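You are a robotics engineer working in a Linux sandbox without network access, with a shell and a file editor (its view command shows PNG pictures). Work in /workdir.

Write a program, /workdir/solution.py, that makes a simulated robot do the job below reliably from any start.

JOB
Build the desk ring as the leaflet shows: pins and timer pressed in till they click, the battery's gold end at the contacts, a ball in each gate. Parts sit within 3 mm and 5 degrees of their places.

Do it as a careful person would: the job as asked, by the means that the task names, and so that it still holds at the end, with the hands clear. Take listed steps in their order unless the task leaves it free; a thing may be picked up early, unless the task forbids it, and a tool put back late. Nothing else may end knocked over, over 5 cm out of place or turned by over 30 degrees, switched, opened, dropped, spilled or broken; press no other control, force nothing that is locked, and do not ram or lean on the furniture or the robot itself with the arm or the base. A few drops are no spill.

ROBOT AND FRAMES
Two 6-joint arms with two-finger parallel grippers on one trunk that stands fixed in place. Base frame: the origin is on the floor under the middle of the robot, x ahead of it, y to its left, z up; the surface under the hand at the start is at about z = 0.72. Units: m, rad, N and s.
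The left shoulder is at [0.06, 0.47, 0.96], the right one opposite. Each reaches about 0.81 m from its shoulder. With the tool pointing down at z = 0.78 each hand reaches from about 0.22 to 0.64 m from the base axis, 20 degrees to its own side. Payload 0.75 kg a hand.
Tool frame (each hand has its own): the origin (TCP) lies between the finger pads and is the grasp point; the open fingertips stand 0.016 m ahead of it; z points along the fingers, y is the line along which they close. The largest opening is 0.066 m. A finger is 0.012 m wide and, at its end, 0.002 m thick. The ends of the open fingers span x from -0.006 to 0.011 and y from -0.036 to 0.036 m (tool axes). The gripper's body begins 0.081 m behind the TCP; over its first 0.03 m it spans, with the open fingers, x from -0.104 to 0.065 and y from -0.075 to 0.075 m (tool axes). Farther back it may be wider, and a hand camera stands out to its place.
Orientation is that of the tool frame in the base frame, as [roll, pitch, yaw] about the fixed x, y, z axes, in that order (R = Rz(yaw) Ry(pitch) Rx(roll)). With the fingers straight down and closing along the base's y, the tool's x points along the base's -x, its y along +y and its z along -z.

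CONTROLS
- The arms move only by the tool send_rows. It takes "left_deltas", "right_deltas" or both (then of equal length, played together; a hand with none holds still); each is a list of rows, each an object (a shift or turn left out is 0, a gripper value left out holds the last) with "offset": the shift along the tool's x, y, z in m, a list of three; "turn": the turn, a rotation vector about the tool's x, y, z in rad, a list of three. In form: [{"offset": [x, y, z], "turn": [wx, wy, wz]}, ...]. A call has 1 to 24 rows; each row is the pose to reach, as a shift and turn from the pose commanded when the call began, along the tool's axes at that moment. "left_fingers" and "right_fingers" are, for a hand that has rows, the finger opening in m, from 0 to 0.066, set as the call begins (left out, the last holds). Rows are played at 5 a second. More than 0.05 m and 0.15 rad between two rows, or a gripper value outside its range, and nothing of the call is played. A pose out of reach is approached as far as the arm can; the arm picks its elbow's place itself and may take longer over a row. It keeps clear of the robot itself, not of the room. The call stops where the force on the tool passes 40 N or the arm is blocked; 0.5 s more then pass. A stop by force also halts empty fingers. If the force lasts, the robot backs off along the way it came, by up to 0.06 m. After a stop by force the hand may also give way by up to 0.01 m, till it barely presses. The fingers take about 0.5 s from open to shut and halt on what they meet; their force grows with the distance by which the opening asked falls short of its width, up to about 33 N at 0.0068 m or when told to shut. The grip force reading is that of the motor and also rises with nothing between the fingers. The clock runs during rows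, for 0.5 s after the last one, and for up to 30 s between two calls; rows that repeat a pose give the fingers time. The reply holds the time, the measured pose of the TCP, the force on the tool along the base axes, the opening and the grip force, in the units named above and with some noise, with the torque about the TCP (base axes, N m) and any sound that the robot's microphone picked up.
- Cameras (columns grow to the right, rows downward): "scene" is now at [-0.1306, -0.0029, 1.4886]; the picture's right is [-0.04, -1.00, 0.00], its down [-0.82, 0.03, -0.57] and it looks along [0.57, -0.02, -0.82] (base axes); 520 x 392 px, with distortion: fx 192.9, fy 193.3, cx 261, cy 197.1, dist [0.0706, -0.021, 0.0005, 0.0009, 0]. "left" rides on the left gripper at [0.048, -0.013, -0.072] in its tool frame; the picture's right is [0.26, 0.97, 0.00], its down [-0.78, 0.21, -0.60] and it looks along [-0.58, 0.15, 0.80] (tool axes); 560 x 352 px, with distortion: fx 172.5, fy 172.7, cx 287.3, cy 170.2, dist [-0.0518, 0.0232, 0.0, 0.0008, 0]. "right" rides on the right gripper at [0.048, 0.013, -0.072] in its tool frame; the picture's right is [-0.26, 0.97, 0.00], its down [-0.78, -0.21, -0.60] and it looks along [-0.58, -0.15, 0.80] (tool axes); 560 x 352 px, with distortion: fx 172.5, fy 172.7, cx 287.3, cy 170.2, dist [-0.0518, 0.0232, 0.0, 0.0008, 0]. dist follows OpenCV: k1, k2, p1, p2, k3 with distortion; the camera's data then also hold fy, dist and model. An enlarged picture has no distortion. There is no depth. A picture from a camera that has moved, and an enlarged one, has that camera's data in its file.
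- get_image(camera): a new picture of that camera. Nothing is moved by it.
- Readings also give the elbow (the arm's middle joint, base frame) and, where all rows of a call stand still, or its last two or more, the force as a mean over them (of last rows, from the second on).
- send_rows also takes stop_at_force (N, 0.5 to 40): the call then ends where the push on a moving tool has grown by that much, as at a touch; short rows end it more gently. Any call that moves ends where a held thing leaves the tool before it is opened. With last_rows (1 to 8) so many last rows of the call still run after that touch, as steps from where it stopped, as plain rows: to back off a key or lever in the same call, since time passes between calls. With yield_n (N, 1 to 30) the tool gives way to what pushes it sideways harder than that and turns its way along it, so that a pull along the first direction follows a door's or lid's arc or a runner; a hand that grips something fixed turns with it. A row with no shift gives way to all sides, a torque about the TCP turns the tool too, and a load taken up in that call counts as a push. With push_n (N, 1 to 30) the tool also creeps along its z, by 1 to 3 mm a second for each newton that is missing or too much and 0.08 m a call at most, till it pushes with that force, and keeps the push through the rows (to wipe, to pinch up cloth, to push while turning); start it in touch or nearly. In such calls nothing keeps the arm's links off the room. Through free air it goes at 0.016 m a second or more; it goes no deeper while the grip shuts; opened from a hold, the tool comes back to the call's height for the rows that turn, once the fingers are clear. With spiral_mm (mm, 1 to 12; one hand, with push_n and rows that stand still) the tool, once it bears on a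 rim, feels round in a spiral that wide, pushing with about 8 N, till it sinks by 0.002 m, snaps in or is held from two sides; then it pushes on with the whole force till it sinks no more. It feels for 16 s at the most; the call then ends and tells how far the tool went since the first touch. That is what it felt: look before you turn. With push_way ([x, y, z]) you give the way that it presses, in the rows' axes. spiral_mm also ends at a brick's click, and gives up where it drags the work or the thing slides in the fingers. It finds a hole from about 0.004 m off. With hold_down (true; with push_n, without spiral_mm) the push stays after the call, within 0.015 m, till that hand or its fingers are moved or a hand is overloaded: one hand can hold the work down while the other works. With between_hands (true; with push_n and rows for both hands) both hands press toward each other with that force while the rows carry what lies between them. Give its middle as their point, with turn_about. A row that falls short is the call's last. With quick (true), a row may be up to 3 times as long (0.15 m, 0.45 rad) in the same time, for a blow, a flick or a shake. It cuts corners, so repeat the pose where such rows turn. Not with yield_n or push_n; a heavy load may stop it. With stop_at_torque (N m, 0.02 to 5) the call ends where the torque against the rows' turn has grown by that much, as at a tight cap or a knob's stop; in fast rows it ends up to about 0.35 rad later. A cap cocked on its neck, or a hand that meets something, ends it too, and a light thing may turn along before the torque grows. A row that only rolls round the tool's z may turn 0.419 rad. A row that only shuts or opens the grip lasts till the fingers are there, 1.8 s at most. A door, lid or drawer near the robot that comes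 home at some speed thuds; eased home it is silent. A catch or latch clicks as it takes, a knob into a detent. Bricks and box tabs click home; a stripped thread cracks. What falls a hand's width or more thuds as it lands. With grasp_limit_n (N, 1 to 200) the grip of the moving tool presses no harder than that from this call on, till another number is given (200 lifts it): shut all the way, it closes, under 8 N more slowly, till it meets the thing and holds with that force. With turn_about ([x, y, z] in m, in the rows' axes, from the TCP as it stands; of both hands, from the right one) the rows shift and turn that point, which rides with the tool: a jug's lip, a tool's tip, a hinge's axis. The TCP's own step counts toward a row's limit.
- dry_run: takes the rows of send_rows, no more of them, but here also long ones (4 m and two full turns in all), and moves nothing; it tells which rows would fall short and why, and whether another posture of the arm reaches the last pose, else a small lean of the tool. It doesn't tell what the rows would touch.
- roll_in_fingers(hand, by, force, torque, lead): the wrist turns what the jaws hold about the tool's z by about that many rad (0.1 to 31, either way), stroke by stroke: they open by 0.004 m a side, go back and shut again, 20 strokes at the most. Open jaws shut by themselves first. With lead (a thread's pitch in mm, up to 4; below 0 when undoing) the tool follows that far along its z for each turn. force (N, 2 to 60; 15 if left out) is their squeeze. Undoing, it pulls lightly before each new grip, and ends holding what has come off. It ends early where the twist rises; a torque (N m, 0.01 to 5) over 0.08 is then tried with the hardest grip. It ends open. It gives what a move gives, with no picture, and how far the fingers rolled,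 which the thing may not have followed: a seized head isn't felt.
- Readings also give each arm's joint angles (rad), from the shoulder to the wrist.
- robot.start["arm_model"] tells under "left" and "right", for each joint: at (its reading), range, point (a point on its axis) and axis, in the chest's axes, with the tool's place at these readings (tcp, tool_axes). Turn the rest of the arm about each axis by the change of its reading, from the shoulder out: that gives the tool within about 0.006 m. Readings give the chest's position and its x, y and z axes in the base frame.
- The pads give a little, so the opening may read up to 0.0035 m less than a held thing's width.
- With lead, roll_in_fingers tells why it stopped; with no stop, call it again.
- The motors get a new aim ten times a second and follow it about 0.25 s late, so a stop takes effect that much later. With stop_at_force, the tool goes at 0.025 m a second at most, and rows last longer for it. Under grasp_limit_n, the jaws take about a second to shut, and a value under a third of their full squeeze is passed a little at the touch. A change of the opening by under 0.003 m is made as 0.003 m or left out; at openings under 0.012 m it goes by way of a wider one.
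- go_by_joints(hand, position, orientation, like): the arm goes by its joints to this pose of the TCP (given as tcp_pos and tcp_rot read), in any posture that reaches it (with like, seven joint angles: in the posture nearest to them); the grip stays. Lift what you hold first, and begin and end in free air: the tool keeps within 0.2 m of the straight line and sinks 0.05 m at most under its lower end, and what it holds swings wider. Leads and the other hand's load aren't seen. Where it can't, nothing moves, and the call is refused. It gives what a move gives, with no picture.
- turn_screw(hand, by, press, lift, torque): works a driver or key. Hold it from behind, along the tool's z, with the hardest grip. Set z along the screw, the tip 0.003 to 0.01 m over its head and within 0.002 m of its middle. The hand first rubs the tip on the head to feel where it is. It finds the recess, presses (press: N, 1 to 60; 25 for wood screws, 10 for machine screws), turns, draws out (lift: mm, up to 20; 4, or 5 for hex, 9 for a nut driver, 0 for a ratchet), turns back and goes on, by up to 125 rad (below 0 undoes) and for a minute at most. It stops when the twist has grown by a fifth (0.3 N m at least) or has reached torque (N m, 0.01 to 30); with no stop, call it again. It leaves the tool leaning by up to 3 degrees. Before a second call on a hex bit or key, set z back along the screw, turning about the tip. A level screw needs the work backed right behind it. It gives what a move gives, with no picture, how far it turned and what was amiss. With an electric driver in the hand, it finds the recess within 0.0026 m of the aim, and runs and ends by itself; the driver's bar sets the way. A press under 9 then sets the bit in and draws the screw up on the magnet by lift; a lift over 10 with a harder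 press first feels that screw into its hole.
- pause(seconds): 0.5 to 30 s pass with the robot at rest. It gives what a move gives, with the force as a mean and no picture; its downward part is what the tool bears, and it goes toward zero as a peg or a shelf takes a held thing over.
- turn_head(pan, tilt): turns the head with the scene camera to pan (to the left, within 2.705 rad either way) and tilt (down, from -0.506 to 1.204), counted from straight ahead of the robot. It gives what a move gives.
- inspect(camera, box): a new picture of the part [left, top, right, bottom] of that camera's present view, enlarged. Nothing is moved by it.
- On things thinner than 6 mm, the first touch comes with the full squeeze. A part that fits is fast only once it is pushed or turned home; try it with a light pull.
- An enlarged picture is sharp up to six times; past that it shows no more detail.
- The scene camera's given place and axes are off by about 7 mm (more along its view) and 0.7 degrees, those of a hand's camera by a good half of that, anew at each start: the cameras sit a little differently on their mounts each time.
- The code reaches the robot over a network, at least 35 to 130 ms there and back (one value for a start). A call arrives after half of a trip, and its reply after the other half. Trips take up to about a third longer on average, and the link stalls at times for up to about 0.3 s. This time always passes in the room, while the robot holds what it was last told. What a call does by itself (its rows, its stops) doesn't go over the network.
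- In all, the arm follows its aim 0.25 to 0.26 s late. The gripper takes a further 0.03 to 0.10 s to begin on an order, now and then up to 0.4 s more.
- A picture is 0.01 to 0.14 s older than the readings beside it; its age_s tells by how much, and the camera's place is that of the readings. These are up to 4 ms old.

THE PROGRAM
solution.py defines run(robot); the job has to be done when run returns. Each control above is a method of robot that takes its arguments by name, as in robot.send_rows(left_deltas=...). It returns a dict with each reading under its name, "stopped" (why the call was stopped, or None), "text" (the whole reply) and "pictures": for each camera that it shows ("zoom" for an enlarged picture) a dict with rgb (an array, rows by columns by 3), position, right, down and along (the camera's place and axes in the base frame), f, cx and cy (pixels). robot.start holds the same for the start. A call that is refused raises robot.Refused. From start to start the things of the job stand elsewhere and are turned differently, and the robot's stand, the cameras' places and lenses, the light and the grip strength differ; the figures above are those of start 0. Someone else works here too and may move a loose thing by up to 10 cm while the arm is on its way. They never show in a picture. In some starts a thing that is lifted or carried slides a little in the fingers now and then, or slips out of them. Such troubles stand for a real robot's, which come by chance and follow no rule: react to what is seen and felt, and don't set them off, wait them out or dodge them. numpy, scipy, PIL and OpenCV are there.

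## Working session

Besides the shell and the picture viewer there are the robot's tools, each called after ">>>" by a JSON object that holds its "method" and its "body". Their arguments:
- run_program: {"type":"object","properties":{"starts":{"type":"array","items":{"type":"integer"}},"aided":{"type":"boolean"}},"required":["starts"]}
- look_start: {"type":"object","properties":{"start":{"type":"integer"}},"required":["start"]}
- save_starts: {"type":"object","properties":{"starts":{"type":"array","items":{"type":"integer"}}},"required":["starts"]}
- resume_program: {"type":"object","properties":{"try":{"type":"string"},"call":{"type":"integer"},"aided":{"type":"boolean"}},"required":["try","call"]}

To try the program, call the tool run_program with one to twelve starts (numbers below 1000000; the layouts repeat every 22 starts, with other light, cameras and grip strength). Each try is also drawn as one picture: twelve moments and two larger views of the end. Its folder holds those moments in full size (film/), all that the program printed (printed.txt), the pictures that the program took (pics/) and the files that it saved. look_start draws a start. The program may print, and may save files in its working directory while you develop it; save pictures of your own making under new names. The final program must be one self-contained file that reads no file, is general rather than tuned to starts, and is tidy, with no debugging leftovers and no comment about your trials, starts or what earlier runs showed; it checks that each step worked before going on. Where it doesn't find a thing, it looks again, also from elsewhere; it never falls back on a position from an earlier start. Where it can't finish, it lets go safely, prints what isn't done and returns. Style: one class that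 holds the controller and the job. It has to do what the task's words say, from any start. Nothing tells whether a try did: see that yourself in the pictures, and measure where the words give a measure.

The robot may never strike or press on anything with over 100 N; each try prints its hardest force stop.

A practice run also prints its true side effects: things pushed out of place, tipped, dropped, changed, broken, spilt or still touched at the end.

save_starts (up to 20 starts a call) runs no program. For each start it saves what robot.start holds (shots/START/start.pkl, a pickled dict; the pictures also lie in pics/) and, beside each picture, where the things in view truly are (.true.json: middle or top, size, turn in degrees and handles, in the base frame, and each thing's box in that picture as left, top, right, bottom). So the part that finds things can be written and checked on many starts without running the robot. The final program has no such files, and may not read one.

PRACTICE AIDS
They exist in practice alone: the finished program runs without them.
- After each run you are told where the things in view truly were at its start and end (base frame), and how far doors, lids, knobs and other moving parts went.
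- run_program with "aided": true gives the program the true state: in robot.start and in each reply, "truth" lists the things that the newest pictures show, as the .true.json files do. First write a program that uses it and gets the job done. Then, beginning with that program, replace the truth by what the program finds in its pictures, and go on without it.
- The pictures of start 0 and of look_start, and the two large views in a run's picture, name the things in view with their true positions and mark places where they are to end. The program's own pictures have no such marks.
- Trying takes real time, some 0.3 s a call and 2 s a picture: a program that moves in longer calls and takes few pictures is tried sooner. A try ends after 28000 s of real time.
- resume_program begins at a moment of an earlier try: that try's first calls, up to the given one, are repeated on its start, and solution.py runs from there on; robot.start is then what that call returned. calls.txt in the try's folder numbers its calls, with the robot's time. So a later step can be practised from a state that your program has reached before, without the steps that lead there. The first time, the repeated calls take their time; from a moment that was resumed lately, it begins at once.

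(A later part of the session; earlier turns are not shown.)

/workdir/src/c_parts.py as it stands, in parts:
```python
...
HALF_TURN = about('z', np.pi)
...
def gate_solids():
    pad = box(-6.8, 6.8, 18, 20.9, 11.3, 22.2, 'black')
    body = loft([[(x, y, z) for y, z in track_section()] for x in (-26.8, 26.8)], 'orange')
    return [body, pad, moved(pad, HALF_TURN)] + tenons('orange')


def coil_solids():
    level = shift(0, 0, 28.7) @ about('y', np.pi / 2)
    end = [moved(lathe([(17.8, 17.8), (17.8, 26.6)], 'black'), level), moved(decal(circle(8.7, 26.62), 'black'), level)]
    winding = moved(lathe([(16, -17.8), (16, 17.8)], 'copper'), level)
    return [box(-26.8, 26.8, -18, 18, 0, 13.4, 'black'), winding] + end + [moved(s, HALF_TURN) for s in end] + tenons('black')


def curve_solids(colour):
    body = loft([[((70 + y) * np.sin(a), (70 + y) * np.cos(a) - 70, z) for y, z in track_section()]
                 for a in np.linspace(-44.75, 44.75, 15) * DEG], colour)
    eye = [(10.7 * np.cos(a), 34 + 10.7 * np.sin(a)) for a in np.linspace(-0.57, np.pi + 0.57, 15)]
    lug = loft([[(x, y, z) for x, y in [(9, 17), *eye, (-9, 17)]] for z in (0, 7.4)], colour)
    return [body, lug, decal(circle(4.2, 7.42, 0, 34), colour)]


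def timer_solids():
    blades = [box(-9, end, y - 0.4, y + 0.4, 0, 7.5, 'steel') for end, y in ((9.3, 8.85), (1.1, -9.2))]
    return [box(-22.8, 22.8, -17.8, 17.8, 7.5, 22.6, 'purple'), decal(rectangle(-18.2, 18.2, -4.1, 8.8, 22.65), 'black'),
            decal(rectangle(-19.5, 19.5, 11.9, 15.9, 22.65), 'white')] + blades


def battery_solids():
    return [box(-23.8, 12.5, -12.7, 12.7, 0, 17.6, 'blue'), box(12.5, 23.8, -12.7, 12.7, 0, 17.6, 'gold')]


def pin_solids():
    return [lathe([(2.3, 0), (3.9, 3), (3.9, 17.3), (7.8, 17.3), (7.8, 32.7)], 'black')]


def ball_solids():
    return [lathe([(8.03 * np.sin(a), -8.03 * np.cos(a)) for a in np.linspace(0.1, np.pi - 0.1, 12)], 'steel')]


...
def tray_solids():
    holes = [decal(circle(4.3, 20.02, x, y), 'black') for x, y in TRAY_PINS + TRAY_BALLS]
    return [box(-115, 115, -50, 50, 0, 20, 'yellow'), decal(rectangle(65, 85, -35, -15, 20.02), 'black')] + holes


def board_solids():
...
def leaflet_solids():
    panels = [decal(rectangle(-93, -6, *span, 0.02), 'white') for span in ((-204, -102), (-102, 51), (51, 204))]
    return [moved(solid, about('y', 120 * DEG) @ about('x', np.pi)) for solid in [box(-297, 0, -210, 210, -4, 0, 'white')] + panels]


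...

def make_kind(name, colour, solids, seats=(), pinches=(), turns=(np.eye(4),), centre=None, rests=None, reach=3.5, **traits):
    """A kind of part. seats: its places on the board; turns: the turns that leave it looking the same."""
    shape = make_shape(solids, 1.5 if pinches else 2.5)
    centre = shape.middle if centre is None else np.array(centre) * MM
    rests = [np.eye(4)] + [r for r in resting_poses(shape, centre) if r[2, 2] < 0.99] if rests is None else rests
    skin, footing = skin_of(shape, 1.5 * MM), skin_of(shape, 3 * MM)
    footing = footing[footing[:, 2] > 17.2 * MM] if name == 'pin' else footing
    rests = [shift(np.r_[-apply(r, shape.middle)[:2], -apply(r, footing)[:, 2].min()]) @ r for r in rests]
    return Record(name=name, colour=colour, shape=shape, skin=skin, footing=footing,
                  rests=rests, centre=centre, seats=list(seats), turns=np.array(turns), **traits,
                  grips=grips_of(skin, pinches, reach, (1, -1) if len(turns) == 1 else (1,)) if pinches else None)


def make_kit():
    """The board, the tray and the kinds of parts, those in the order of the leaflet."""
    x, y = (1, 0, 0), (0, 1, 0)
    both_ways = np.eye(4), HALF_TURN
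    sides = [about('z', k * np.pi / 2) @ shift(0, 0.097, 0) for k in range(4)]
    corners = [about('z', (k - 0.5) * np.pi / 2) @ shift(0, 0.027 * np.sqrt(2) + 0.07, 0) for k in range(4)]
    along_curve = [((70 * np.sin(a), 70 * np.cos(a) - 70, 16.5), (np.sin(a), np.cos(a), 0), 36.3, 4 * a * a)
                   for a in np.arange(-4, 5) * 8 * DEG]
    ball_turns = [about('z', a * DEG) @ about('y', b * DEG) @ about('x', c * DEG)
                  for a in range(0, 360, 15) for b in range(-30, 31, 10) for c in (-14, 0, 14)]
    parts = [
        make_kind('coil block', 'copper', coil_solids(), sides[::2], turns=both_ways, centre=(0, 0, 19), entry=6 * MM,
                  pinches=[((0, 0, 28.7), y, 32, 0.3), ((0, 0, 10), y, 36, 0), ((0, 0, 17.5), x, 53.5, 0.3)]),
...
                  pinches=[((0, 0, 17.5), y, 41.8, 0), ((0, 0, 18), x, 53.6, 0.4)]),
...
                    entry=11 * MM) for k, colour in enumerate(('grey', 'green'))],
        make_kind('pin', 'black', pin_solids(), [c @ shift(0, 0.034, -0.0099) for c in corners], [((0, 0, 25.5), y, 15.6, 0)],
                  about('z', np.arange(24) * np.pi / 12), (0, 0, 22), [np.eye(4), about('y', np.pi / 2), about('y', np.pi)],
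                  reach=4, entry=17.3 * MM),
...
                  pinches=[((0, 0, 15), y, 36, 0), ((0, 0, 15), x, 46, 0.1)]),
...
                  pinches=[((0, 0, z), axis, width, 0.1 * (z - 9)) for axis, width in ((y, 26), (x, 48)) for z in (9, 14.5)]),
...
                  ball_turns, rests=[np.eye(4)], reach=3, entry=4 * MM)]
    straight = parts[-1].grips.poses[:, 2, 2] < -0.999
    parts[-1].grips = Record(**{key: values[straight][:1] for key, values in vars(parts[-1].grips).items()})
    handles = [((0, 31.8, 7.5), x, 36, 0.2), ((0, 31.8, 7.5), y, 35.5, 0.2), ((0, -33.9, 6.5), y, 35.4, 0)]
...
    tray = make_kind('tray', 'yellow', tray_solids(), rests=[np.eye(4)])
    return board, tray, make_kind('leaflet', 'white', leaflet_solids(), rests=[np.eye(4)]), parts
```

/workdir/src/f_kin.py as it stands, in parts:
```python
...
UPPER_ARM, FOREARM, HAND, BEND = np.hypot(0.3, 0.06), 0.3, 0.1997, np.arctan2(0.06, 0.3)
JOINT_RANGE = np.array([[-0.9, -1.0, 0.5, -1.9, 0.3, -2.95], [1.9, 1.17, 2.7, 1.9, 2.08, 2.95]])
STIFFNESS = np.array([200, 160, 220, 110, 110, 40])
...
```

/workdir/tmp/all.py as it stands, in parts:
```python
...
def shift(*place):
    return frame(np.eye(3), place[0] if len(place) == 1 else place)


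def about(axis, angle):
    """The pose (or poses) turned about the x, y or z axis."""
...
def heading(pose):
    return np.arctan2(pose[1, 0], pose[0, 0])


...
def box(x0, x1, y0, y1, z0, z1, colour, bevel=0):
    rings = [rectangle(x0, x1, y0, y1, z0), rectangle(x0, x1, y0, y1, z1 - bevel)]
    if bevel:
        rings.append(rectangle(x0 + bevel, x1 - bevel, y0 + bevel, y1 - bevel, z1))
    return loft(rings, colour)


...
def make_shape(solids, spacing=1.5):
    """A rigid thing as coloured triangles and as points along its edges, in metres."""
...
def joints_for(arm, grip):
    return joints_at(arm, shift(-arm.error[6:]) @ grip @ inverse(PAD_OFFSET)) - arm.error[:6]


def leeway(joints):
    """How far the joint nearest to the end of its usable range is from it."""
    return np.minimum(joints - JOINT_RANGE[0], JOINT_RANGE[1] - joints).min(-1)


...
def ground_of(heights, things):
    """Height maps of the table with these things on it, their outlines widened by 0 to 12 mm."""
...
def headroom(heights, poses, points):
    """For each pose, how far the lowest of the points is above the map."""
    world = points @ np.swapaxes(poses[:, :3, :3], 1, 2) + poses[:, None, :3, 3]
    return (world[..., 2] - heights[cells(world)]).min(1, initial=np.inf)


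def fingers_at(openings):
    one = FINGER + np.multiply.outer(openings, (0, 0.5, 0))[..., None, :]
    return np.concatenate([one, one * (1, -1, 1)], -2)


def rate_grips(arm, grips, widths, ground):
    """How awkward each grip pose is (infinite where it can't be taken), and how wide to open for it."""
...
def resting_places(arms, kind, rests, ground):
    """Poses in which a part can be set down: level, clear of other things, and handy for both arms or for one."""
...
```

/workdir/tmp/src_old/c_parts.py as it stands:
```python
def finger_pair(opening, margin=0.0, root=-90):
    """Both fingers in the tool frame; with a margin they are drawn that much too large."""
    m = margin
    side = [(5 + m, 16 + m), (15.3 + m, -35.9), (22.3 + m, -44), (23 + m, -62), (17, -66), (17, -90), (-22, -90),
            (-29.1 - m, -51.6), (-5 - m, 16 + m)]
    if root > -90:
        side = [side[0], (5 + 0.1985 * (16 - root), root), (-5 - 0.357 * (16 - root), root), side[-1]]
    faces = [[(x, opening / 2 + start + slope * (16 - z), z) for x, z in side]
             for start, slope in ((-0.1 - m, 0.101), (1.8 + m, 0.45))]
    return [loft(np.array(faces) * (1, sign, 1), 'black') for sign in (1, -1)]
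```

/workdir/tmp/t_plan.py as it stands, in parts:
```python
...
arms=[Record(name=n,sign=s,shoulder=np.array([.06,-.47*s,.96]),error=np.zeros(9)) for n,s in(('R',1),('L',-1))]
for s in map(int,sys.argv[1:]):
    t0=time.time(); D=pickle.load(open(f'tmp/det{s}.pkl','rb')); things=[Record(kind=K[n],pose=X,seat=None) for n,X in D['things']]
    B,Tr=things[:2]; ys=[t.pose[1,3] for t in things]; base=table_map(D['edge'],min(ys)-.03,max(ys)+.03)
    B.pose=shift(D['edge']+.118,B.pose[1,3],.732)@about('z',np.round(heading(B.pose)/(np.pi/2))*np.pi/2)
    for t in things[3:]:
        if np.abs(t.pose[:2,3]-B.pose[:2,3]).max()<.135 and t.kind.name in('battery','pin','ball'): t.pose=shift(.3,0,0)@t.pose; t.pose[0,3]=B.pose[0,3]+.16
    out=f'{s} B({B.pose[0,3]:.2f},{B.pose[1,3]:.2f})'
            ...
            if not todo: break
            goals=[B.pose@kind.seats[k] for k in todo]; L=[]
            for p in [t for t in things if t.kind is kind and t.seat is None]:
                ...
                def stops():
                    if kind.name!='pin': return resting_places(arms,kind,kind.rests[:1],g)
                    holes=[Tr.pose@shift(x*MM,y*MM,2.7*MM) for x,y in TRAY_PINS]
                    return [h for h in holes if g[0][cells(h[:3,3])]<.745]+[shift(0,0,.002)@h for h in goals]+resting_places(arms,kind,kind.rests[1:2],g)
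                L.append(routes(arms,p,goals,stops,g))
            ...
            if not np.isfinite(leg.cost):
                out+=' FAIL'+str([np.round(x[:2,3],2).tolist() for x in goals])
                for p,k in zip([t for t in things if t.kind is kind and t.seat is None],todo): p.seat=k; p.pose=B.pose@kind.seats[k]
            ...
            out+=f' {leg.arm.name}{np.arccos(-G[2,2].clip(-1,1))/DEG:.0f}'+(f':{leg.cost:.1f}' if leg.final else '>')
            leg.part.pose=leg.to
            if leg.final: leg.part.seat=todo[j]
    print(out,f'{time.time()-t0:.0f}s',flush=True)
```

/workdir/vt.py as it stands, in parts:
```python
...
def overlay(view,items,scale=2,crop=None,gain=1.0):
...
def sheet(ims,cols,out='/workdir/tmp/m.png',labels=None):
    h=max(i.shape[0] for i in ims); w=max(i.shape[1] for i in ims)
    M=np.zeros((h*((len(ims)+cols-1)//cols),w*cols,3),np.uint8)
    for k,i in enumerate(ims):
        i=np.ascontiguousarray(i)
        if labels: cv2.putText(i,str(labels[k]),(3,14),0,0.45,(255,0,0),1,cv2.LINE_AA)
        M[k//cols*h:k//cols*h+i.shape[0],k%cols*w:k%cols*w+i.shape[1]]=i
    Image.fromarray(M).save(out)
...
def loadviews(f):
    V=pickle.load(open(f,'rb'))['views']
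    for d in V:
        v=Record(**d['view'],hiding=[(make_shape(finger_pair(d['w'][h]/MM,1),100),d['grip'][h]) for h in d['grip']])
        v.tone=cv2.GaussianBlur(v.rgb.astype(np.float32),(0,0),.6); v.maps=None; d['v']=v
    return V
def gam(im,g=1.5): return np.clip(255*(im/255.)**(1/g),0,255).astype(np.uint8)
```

```bash
cd /workdir; python - <<'EOF'
s=open('tmp/t_plan.py').read()
s=s.replace("                out+=' FAIL'+str([np.round(x[:2,3],2).tolist() for x in goals])","""                out+=' FAIL'; print(s,kind.name)
                for p in [t for t in things if t.kind is kind and t.seat is None]: why('src',kind,p.pose,ground_of(base,[t for t in things if t is not p]))
                for x in goals: why('goal',kind,x,g)""")
s=s.replace("for s in map(int","""def why(tag,kind,X,g):
    G=(X@kind.turns[:,None]@kind.grips.poses).reshape(-1,4,4); W=np.tile(kind.grips.widths,len(kind.turns)); o=f'   {tag} {np.round(X[:2,3],2)} {heading(X)/DEG:.0f}'
    for a in arms:
        ok=(G[:,2,2]<-.5)&(np.abs(G[:,2,1])<.6)&(np.minimum(*[leeway(joints_for(a,shift(0,0,r)@G)) for r in(0,.06)])>0)
        o+=f' | {a.name} reach {ok.sum()}'
        if ok.any():
            b=headroom(g[12],G[ok],HAND_BODY); f=headroom(g[1],G[ok],fingers_at(W[ok]+.005))
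            o+=f' mintilt {np.arccos(-G[ok,2,2].clip(-1,1)).min()/DEG:.0f} body {b.max()*1e3:.0f} fing {f.max()*1e3:.1f} cost {rate_grips(a,G,W,g)[0].min():.1f}'
    print(o)
for s in map(int""")
open('tmp/t_plan.py','w').write(s)
EOF
export OMP_NUM_THREADS=1 OPENBLAS_NUM_THREADS=1; (python tmp/t_plan.py 22 23 24 > tmp/a.txt 2>&1 &  python tmp/t_plan.py 30 31 32 > tmp/b.txt 2>&1; wait); cat tmp/a.txt tmp/b.txt | grep -v 'B(' | sed 's/ | . reach 0//g'
```

```text
22 grey curve
   src [0.7  0.23] 6
   goal [0.33 0.02] 45 | R reach 78 mintilt 0 body 78 fing 13.0 cost 0.0 | L reach 137 mintilt 0 body 78 fing 13.0 cost 0.0
23 coil block
   src [ 0.66 -0.15] 152
   goal [0.36 0.1 ] 90 | R reach 22 mintilt 22 body 78 fing 23.6 cost 1.2 | L reach 67 mintilt 0 body 108 fing 25.2 cost 0.0
23 grey curve
   src [0.66 0.32] 85 | L reach 6 mintilt 23 body 66 fing 11.3 cost 2.5
   goal [0.54 0.03] -135 | R reach 15 mintilt 23 body 51 fing 11.4 cost 1.9
24 coil block
   src [ 0.71 -0.24] -49
   src [ 0.66 -0.13] 102
   goal [0.56 0.11] -90 | L reach 32 mintilt 7 body 89 fing 24.0 cost 0.6
   goal [0.36 0.11] 90 | R reach 21 mintilt 22 body 78 fing 23.6 cost 1.4 | L reach 68 mintilt 0 body 108 fing 25.2 cost 0.0
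24 pin
   src [0.62 0.04] -40
   goal [0.36 0.01] 135 | R reach 196 mintilt 0 body 85 fing 4.2 cost 0.1 | L reach 217 mintilt 0 body 85 fing 4.2 cost 0.0
24 battery
   src [0.62 0.1 ] 107 | L reach 4 mintilt 45 body -14 fing -17.0 cost inf
   goal [0.43 0.11] -90 | R reach 8 mintilt 45 body -2 fing 0.8 cost inf | L reach 96 mintilt 0 body 61 fing 3.3 cost 0.1
30 pin
   src [ 0.4  -0.35] -83 | R reach 120 mintilt 0 body 71 fing -9.4 cost inf
   goal [ 0.46 -0.18] -135 | R reach 271 mintilt 0 body 85 fing 4.2 cost 0.0
31 coil block
   src [ 0.76 -0.29] 172
   goal [0.56 0.  ] -90
31 grey curve
   src [0.67 0.22] 88
   goal [ 0.54 -0.08] -135 | R reach 53 mintilt 0 body 78 fing 13.0 cost 0.1
31 battery
   src [0.62 0.02] 161
   goal [ 0.43 -0.  ] -90 | R reach 60 mintilt 7 body 59 fing 2.7 cost 1.0 | L reach 64 mintilt 7 body 59 fing 2.7 cost 1.0
32 coil block
   src [ 0.65 -0.19] -124 | R reach 20 mintilt 23 body 71 fing 23.5 cost 1.4
   goal [ 0.56 -0.01] -90
32 grey curve
   src [0.69 0.31] 73
   goal [0.38 0.07] 45 | R reach 40 mintilt 0 body 60 fing 13.0 cost 0.3 | L reach 141 mintilt 0 body 78 fing 13.0 cost 0.0
```

```bash
cd /workdir; python - <<'EOF'
import pickle
s=pickle.load(open('shots/0/start.pkl','rb'))
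m=s['arm_model']['right']
print([ (j['range']) for j in (m['joints'] if 'joints' in m else m)] if not isinstance(m,dict) or 'joints' in m else m)
EOF
cat > tmp/t2.py <<'EOF'
exec(open('/workdir/vt.py').read())
V=loadviews('runs/011_start0/log.pkl'); ims=[]
body=make_shape([box(-30, 28, -75, 75, -115, -81, ''), box(34, 62, -26, 26, -95, -67, ''),box(-108, -28, -24, 24, -135, -78, ''), box(-42, 42, -42, 42, -235, -115, '')])
for k in (3,5,7,9):
    d=V[k]; v=d['v']; o='right' if d['h']=='left' else 'left'; v.hiding=[]; v.rgb=gam(v.rgb,1.6); v.colours=None
    ims.append(overlay(v,[(body,d['grip'][o])],2,(700,500)))
sheet(ims,2)
EOF
python tmp/t2.py
```

```text
{'at': [0.19967, 0.13614, 0.0, 1.45508, -0.00035, 1.56416, 0.19775], 'range': [[-3.05433, 3.05433], [-1.81514, 1.22173], [0.0, 0.0], [0.03491, 3.10669], [-3.05433, 3.05433], [-1.8326, 2.19911], [-3.05433, 3.05433]], 'point': [[0.06, -0.47, -0.0481], [0.06, -0.47, 0.0], [0.06, -0.47, 0.0], [0.1577, -0.4502, 0.2891], [0.3537, -0.4106, 0.2851], [0.4517, -0.3907, 0.283], [0.4503, -0.391, 0.1783]], 'axis': [[0.0, 0.0, 1.0], [-0.1984, 0.9801, 0.0], [0.0, 0.0, 0.0], [-0.1984, 0.9801, 0.0], [0.9799, 0.1983, -0.0204], [-0.1984, 0.9801, -0.0004], [-0.0134, -0.0031, -0.9999]], 'slides': [False, False, False, False, False, False, False], 'tcp': [0.4491, -0.3913, 0.0833], 'tool_axes': [[-0.9999, -0.0012, 0.0126], [-0.0013, 1.0, -0.0031], [-0.0126, -0.0031, -0.9999]]}
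```

View /workdir/tmp/m.png

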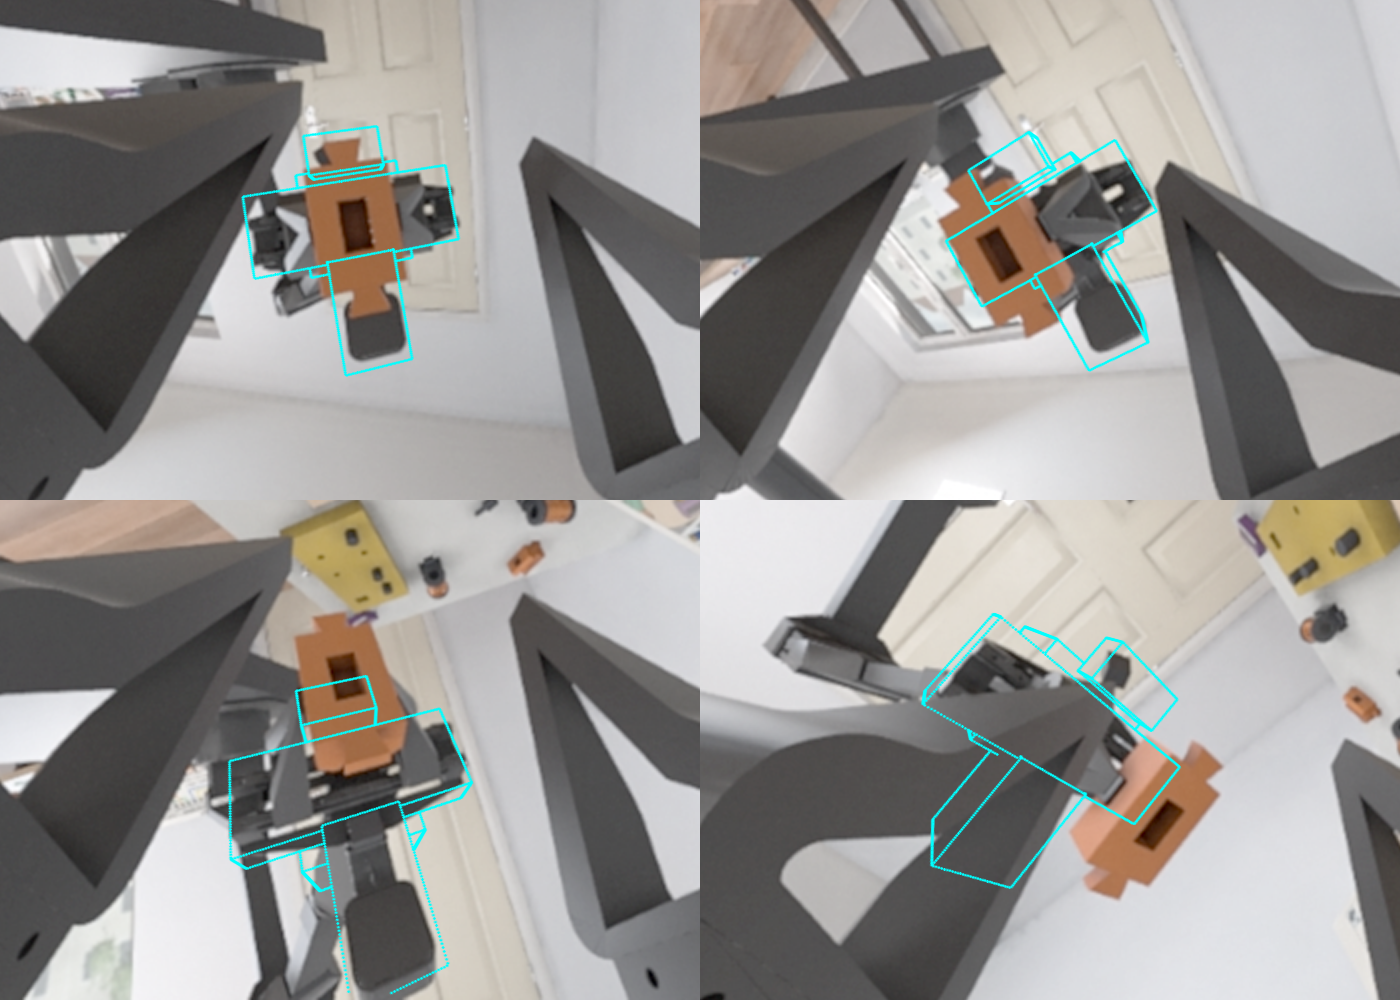

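```bash
cd /workdir; python - <<'EOF'
s=open('src/f_kin.py').read()
s=s.replace("[[-0.9, -1.0, 0.5, -1.9, 0.3, -2.95], [1.9, 1.17, 2.7, 1.9, 2.08, 2.95]]","[[-0.9, -1.0, 0.45, -2.2, 0.24, -2.97], [1.9, 1.208, 2.7, 2.2, 2.12, 2.97]]")
open('src/f_kin.py','w').write(s)
s=open('src/c_parts.py').read()
a=s.index('def make_kit'); 
s=s[:a]+'''def make_kit():
    """The kinds of things: board, tray, leaflet, and the parts in the order of the leaflet's steps."""
    x, y = (1, 0, 0), (0, 1, 0)
    both_ways = np.eye(4), HALF_TURN
    sides = [about('z', k * np.pi / 2) @ shift(0, 0.097, 0) for k in range(4)]
    corners = [about('z', (k - 0.5) * np.pi / 2) @ shift(0, 0.027 * np.sqrt(2) + 0.07, 0) for k in range(4)]
    round_coil = [((along, 0, 28.7), (0, np.cos(a), np.sin(a)), width, 0.4 + abs(along) / 25 + 2 * abs(a))
                  for along, width in ((0, 32), (-22, 35.6), (22, 35.6)) for a in np.arange(-2, 3) * 17 * DEG]
    along_curve = [((70 * np.sin(a), 70 * np.cos(a) - 70, 17.5), (np.sin(a), np.cos(a), 0), 36.3, 4 * a * a)
                   for a in np.arange(-4, 5) * 9 * DEG]
    ball_turns = [about('z', a * DEG) @ about('y', b * DEG) @ about('x', c * DEG)
                  for a in range(0, 360, 15) for b in range(-45, 31, 15) for c in (-15, 0, 15)]
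    parts = [
        make_kind('coil block', 'copper', coil_solids(), sides[::2], turns=both_ways, centre=(0, 0, 22), entry=6 * MM,
                  pinches=round_coil + [((0, 0, 10), y, 36, 0), ((0, 0, 17.5), x, 53.5, 0.5)]),
        make_kind('gate block', 'orange', gate_solids(), sides[1::2], turns=both_ways, centre=(0, 0, 12), entry=6 * MM,
                  pinches=[((0, 0, 17.5), y, 41.8, 0), ((0, 0, 17), x, 53.6, 0.6),
                           ((-19, 0, 18), y, 36, 1.2), ((19, 0, 18), y, 36, 1.2)]),
        *[make_kind(f'{colour} curve', colour, curve_solids(colour), corners[k::2], along_curve, centre=(0, -5, 12),
                    entry=11 * MM) for k, colour in enumerate(('grey', 'green'))],
        make_kind('pin', 'black', pin_solids(), [c @ shift(0, 0.034, -0.0099) for c in corners],
                  [((0, 0, 24.5), y, 15.6, 0), ((0, 0, 28.5), y, 15.6, 0.3), ((0, 0, 16.35), UP, 32.7, 2)],
                  about('z', np.arange(24) * np.pi / 12), (0, 0, 22), [np.eye(4), about('y', np.pi / 2), about('y', np.pi)],
                  reach=4, entry=17.3 * MM, release=8 * MM),
        make_kind('timer', 'purple', timer_solids(), [shift(0, 0.0316, 0.0023)], centre=(0, 0, 15), entry=7.5 * MM,
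                  pinches=[((0, 0, 16), y, 36, 0), ((0, 0, 16), x, 46, 0.1)]),
        make_kind('battery', 'blue', battery_solids(), [shift(0, -0.0339, 0)], entry=7.7 * MM,
                  pinches=[((0, 0, z), axis, width, 0.1 * (z - 9)) for axis, width in ((y, 26), (x, 48)) for z in (9, 14.5)],
                  release=1.5 * MM),
        make_kind('ball', 'steel', ball_solids(), [s @ shift(0, 0, 0.0279) for s in sides[1::2]], [((0, 0, 0), y, 16, 0)],
                  ball_turns, rests=[np.eye(4)], reach=3, entry=4 * MM, release=2 * MM)]
    straight = parts[-1].grips.poses[:, 2, 2] < -0.999
    parts[-1].grips = Record(**{key: values[straight][:1] for key, values in vars(parts[-1].grips).items()})
    handles = [((0, 31.8, 7.5), x, 36, 0.2), ((0, 31.8, 7.5), y, 35.5, 0.2), ((0, -33.9, 6.5), y, 35.4, 0)]
    board = make_kind('board', 'wood', board_solids(), pinches=handles, centre=(0, 0, 0), rests=[np.eye(4)], reach=2.5)
    tray = make_kind('tray', 'yellow', tray_solids(), rests=[np.eye(4)])
    return board, tray, make_kind('leaflet', 'white', leaflet_solids(), rests=[np.eye(4)]), parts
'''
s=s.replace("rests=None, reach=3.5, **traits):","rests=None, reach=3.5,\n              entry=0.0, release=0.0):").replace("turns=np.array(turns), **traits,","turns=np.array(turns), entry=entry, release=release,")
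open('src/c_parts.py','w').write(s)
s=open('tmp/t_plan.py').read()
s=s.replace("goals=[B.pose@kind.seats[k] for k in todo]","goals=[shift(0,0,kind.release)@B.pose@kind.seats[k] for k in todo]").replace("[shift(0,0,.002)@h for h in goals]","goals")
s=s.replace("B.pose=shift(D['edge']+.118,","B.pose=shift(np.clip(.41,D['edge']+.08,min(D['edge']+.122,B.pose[0,3])),")
s=s.replace("t.pose=shift(.3,0,0)@t.pose; t.pose[0,3]=B.pose[0,3]+.16","t.pose=resting_places(arms,t.kind,[t.kind.rests[t.kind.name=='pin']],ground_of(base,[u for u in things if u is not t]+[Record(kind=tray,pose=B.pose@shift(0,d,.03)) for d in(-.07,0,.07)]))[0]")
s=s.replace("            leg.part.pose=leg.to\n            if leg.final: leg.part.seat=todo[j]","            leg.part.pose=leg.to\n            if leg.final: leg.part.seat=todo[j]; leg.part.pose=B.pose@kind.seats[todo[j]]")
open('tmp/t_plan.py','w').write(s)
EOF
export OMP_NUM_THREADS=1 OPENBLAS_NUM_THREADS=1; (python tmp/t_plan.py $(seq 22 31) > tmp/a.txt 2>&1 &  python tmp/t_plan.py $(seq 32 41) > tmp/b.txt 2>&1; wait); cat tmp/a.txt tmp/b.txt | sed 's/ | . reach 0//g'
```

```text
Still running in the background as job /tmp/bash_jobs.1000/2b290ba210bc (pid 3403).
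```

```bash
cd /workdir; cat tmp/a.txt tmp/b.txt | sed 's/ | . reach 0//g' | cut -c1-400; wc src/*.py
```

```text
22 B(0.41,-0.06) |coi R15:0.9 R22:1.4 |gat R15:1.4 R15:0.7 |gre L0> R23:2.3 L38:6.7 |gre L22:2.0 L7:0.8 |pin R30:3.6 R0:0.2 R0:0.0 R0> R52:7.6 |tim R7:0.1 |bat L15:1.7 |bal R0:3.6 R30:8.0 36s
23 B(0.42,0.10) |coi R23> L8:0.4 R28:6.0 |gat R0> L8:0.3 R15> L30:4.2 |gre L15:3.0 L23:3.5 |gre L0:0.0 L0:0.0 |pin R0> L22:2.2 R0> L52:8.2 R0> R0> R45> R0> L0:0.0 R8> |tim R17> L30:3.5 |bat L0:0.6 |bal L30:4.7 R0:3.5 138s
24 coil block
   src [ 0.71 -0.24] -49
   src [ 0.66 -0.13] 102
   goal [0.52 0.11] -90 | L reach 170 mintilt 0 body 108 fing 25.2 cost 0.1
   goal [0.33 0.11] 90 | R reach 102 mintilt 8 body 103 fing 24.6 cost 0.4 | L reach 249 mintilt 0 body 108 fing 25.2 cost 0.0
24 B(0.42,0.11) |coi FAIL |gat R7> L8:0.2 R15> L37:7.0 |gre L15:2.6 L30:4.1 |gre L0:0.0 L0:0.2 |pin R0> L22:1.9 R0> L0:0.0 R0> L45:9.1 R0> R45> R0:0.2 |tim R0> L30:5.1 |bat L15:1.9 |bal L15:3.5 R0:3.5 94s
25 B(0.41,0.05) |coi R15> L15:1.1 R22:3.1 |gat R0> L8:0.1 R15:1.0 |gre L0> L30:4.7 L0:0.1 |gre L0:0.1 L0:0.0 |pin R22:3.1 R0> R45> R0> L8:0.2 R0> R45> R0> L8:0.2 R0> |tim R30:2.3 |bat L0:0.6 |bal R0> L15:3.2 R30:7.3 129s
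26 B(0.37,0.11) |coi R15:2.1 R22> L0:0.0 |gat R0> L0:0.0 R8:0.2 |gre L0:0.6 L0:2.6 |gre L0:0.0 L0:0.0 |pin R7> L15:0.8 R7> L8:0.1 R45> L22:1.3 R0> R38> R8:0.4 |tim R0> L15:0.5 |bat L8:0.7 |bal R15> L0:3.2 R15:4.1 105s
27 B(0.41,-0.07) |coi R15:0.7 R22:2.5 |gat R15:1.2 R0:0.0 |gre L0> R23:3.2 L15:0.7 |gre L23:2.1 L7:1.1 |pin R30:3.3 R0:0.0 R0:0.0 R0:0.1 |tim R12:2.2 |bat L15:1.8 |bal R0:3.0 L0:2.9 9s
28 B(0.41,-0.06) |coi R15:0.8 R15:0.9 |gat R15:1.3 R7:0.3 |gre R22:4.0 L15:2.6 |gre L22:2.3 L15:0.8 |pin R30:3.4 R0:0.1 R0:0.0 R0> R52:7.5 |tim R35:2.9 |bat L23:3.0 |bal R0:3.6 R0:3.1 33s
29 B(0.37,0.00) |coi R23:1.1 R0:0.5 |gat R8> R7:0.4 L0:0.0 |gre L30:4.7 L0:0.4 |gre L8:0.5 L0:0.0 |pin R15> R15:1.0 R53:8.1 R0> R45:7.0 R22> R52:6.4 |tim R8:0.2 |bat L0:1.4 |bal R0:4.8 R0:2.9 87s
30 B(0.36,-0.08) |coi R7:0.1 R15:1.3 |gat R0:0.6 R0:0.0 |gre L0> R15:1.0 L23> L7:0.6 |gre L0> R15:1.0 L0:0.0 |pin R45> R22:1.4 R0> R52:7.7 R0> R52:7.7 R7> R45:5.3 |tim R8:0.1 |bat L0> R15:1.0 |bal R0:2.8 R0:2.8 107s
31 B(0.42,0.00) |coi R30:3.6 R34:7.4 |gat R22> R15:1.0 R15> L8:0.1 |gre L30> L38:7.2 R30:5.5 |gre L15:0.6 L15> L7:0.4 |pin R0> L22:3.5 R22:3.2 R0> R60:7.0 R0> R45:6.6 |tim R15:0.8 |bat L7:0.7 |bal R0:6.6 R0:2.9 98s
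32 grey curve
   src [0.69 0.31] 73
   goal [0.35 0.07] 45 | R reach 64 mintilt 0 body 67 fing 14.0 cost 0.1 | L reach 160 mintilt 0 body 79 fing 14.0 cost 0.0
32 B(0.42,-0.01) |coi R22:3.2 R23:2.3 |gat R15> R15:0.6 R37> L8:0.2 |gre L0> R38:7.7 FAIL |gre L15:0.8 L7:0.4 |pin R15> L15:1.4 R15:2.3 R7:0.8 R0> R60:6.8 |tim R15:0.9 |bat L8:0.7 |bal R0> L0:2.9 R0:2.9 77s
33 coil block
   src [ 0.67 -0.09] -98
   goal [0.33 0.11] 90 | R reach 107 mintilt 7 body 106 fing 24.6 cost 0.3 | L reach 248 mintilt 0 body 108 fing 25.2 cost 0.0
33 B(0.42,0.11) |coi R23> L8:0.4 FAIL |gat R0> L8:0.3 R15> L30:4.1 |gre L15:2.9 L23:3.5 |gre L0:0.0 L15:1.2 |pin R0> L22:2.1 R0> L0:0.0 R0> L52:7.3 R22> L52:7.2 |tim R0> L30:2.9 |bat L0:0.6 |bal R0> R0:3.4 R0> L15:3.4 105s
34 B(0.37,-0.10) |coi R0:0.0 R0:0.0 |gat R0:0.6 R0:0.0 |gre L0> L15:0.7 L15> R15:0.6 |gre L0> R15:0.6 L0:0.0 |pin R15:0.9 R45> R8:0.1 R0> R45> R8:0.1 R0> R45:5.3 |tim R0:0.1 |bat L0> R8:0.7 |bal R15:3.2 R0:3.8 92s
35 B(0.37,-0.10) |coi R0:0.5 R0:0.0 |gat R0:0.0 R0:0.6 |gre L0> R15:0.6 L0:0.0 |gre L0> L15:0.7 L0> R15:0.6 |pin R15:1.0 R7:0.4 R30> R8:0.1 R37:9.3 |tim R15:1.2 |bat L23:1.8 |bal R0:2.9 R15:3.2 53s
36 pin
   src [ 0.36 -0.17] -52 | R reach 464 mintilt 0 body 58 fing -3.6 cost inf | L reach 47 mintilt 27 body 8 fing -5.7 cost inf
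   goal [ 0.47 -0.09] -135 | R reach 455 mintilt 0 body 96 fing 15.2 cost 0.0 | L reach 76 mintilt 30 body 43 fing 13.0 cost 2.2
36 B(0.36,0.01) |coi R23:1.4 R28:5.0 |gat R0> L7:0.3 R0:0.0 |gre L23:4.1 L0:0.0 |gre L7:0.3 L0:0.0 |pin R7> L15:0.8 R15:1.7 R45> R7:0.4 FAIL |tim R17> R8:0.2 |bat L7:0.7 |bal R0:5.0 R0:6.2 49s
37 B(0.37,-0.04) |coi R0:0.5 R15:1.2 |gat R15:1.2 R0:0.0 |gre L0> R23:3.1 L8:0.5 |gre L15:2.9 L0:0.2 |pin R7> L8:0.2 R7:0.4 R7:0.4 R0:0.0 |tim R15:0.5 |bat L8:0.8 |bal R15:3.7 R15:3.2 48s
38 B(0.41,0.00) |coi R22:2.8 R0:0.0 |gat R15> R0:0.1 L0:0.0 |gre L0> R38:5.7 L15:0.8 |gre L7:1.6 L8:0.3 |pin R0> L15:2.5 R15:2.5 R7:0.6 R37> R0:0.2 |tim R28:3.1 |bat L0:0.6 |bal R0:5.8 R0:2.9 75s
39 grey curve
   src [0.66 0.17] 85
   goal [0.35 0.04] 45 | R reach 82 mintilt 0 body 71 fing 14.0 cost 0.0 | L reach 151 mintilt 0 body 83 fing 14.0 cost 0.0
39 B(0.42,-0.04) |coi R22:2.1 R45:8.5 |gat R22> R7:0.4 R30:5.2 |gre L0> R30:5.0 FAIL |gre L23:1.6 L8:0.8 |pin R38:5.1 R7:0.8 R7> R52:6.4 R7> R45:6.2 |tim R8:0.4 |bat L15:1.0 |bal R0:4.8 R0:3.8 68s
40 B(0.37,0.01) |coi R0> R0:0.0 R8> L0:0.0 |gat R23:1.1 R0:0.7 |gre L8:0.4 L0:0.0 |gre L23:5.3 L0:0.0 |pin R7> L15:0.8 R15:1.2 R7:0.4 R0> R52:5.5 |tim R8:0.4 |bat L0:1.5 |bal R0:4.7 R15:3.2 69s
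41 B(0.42,-0.01) |coi R23:3.6 R22:3.7 |gat R15> L0:0.0 R0:0.0 |gre L0> R38:8.9 L0:0.0 |gre L15:0.7 L7:0.4 |pin R15> L15:1.3 R15:2.5 R7:0.9 R45:8.1 |tim R15:0.6 |bat L8:0.7 |bal R0> R0:2.9 L0:2.9 72s
   78   254  2054 src/a_geom.py
  115   740  5386 src/b_shape.py
  176  1535 10717 src/c_parts.py
  209  1365 10658 src/d_view.py
  158  1084  8693 src/e_find.py
   64   489  3242 src/f_kin.py
  133   972  7465 src/g_plan.py
  115   622  5970 src/h_control.py
 1048  7061 54185 total
```

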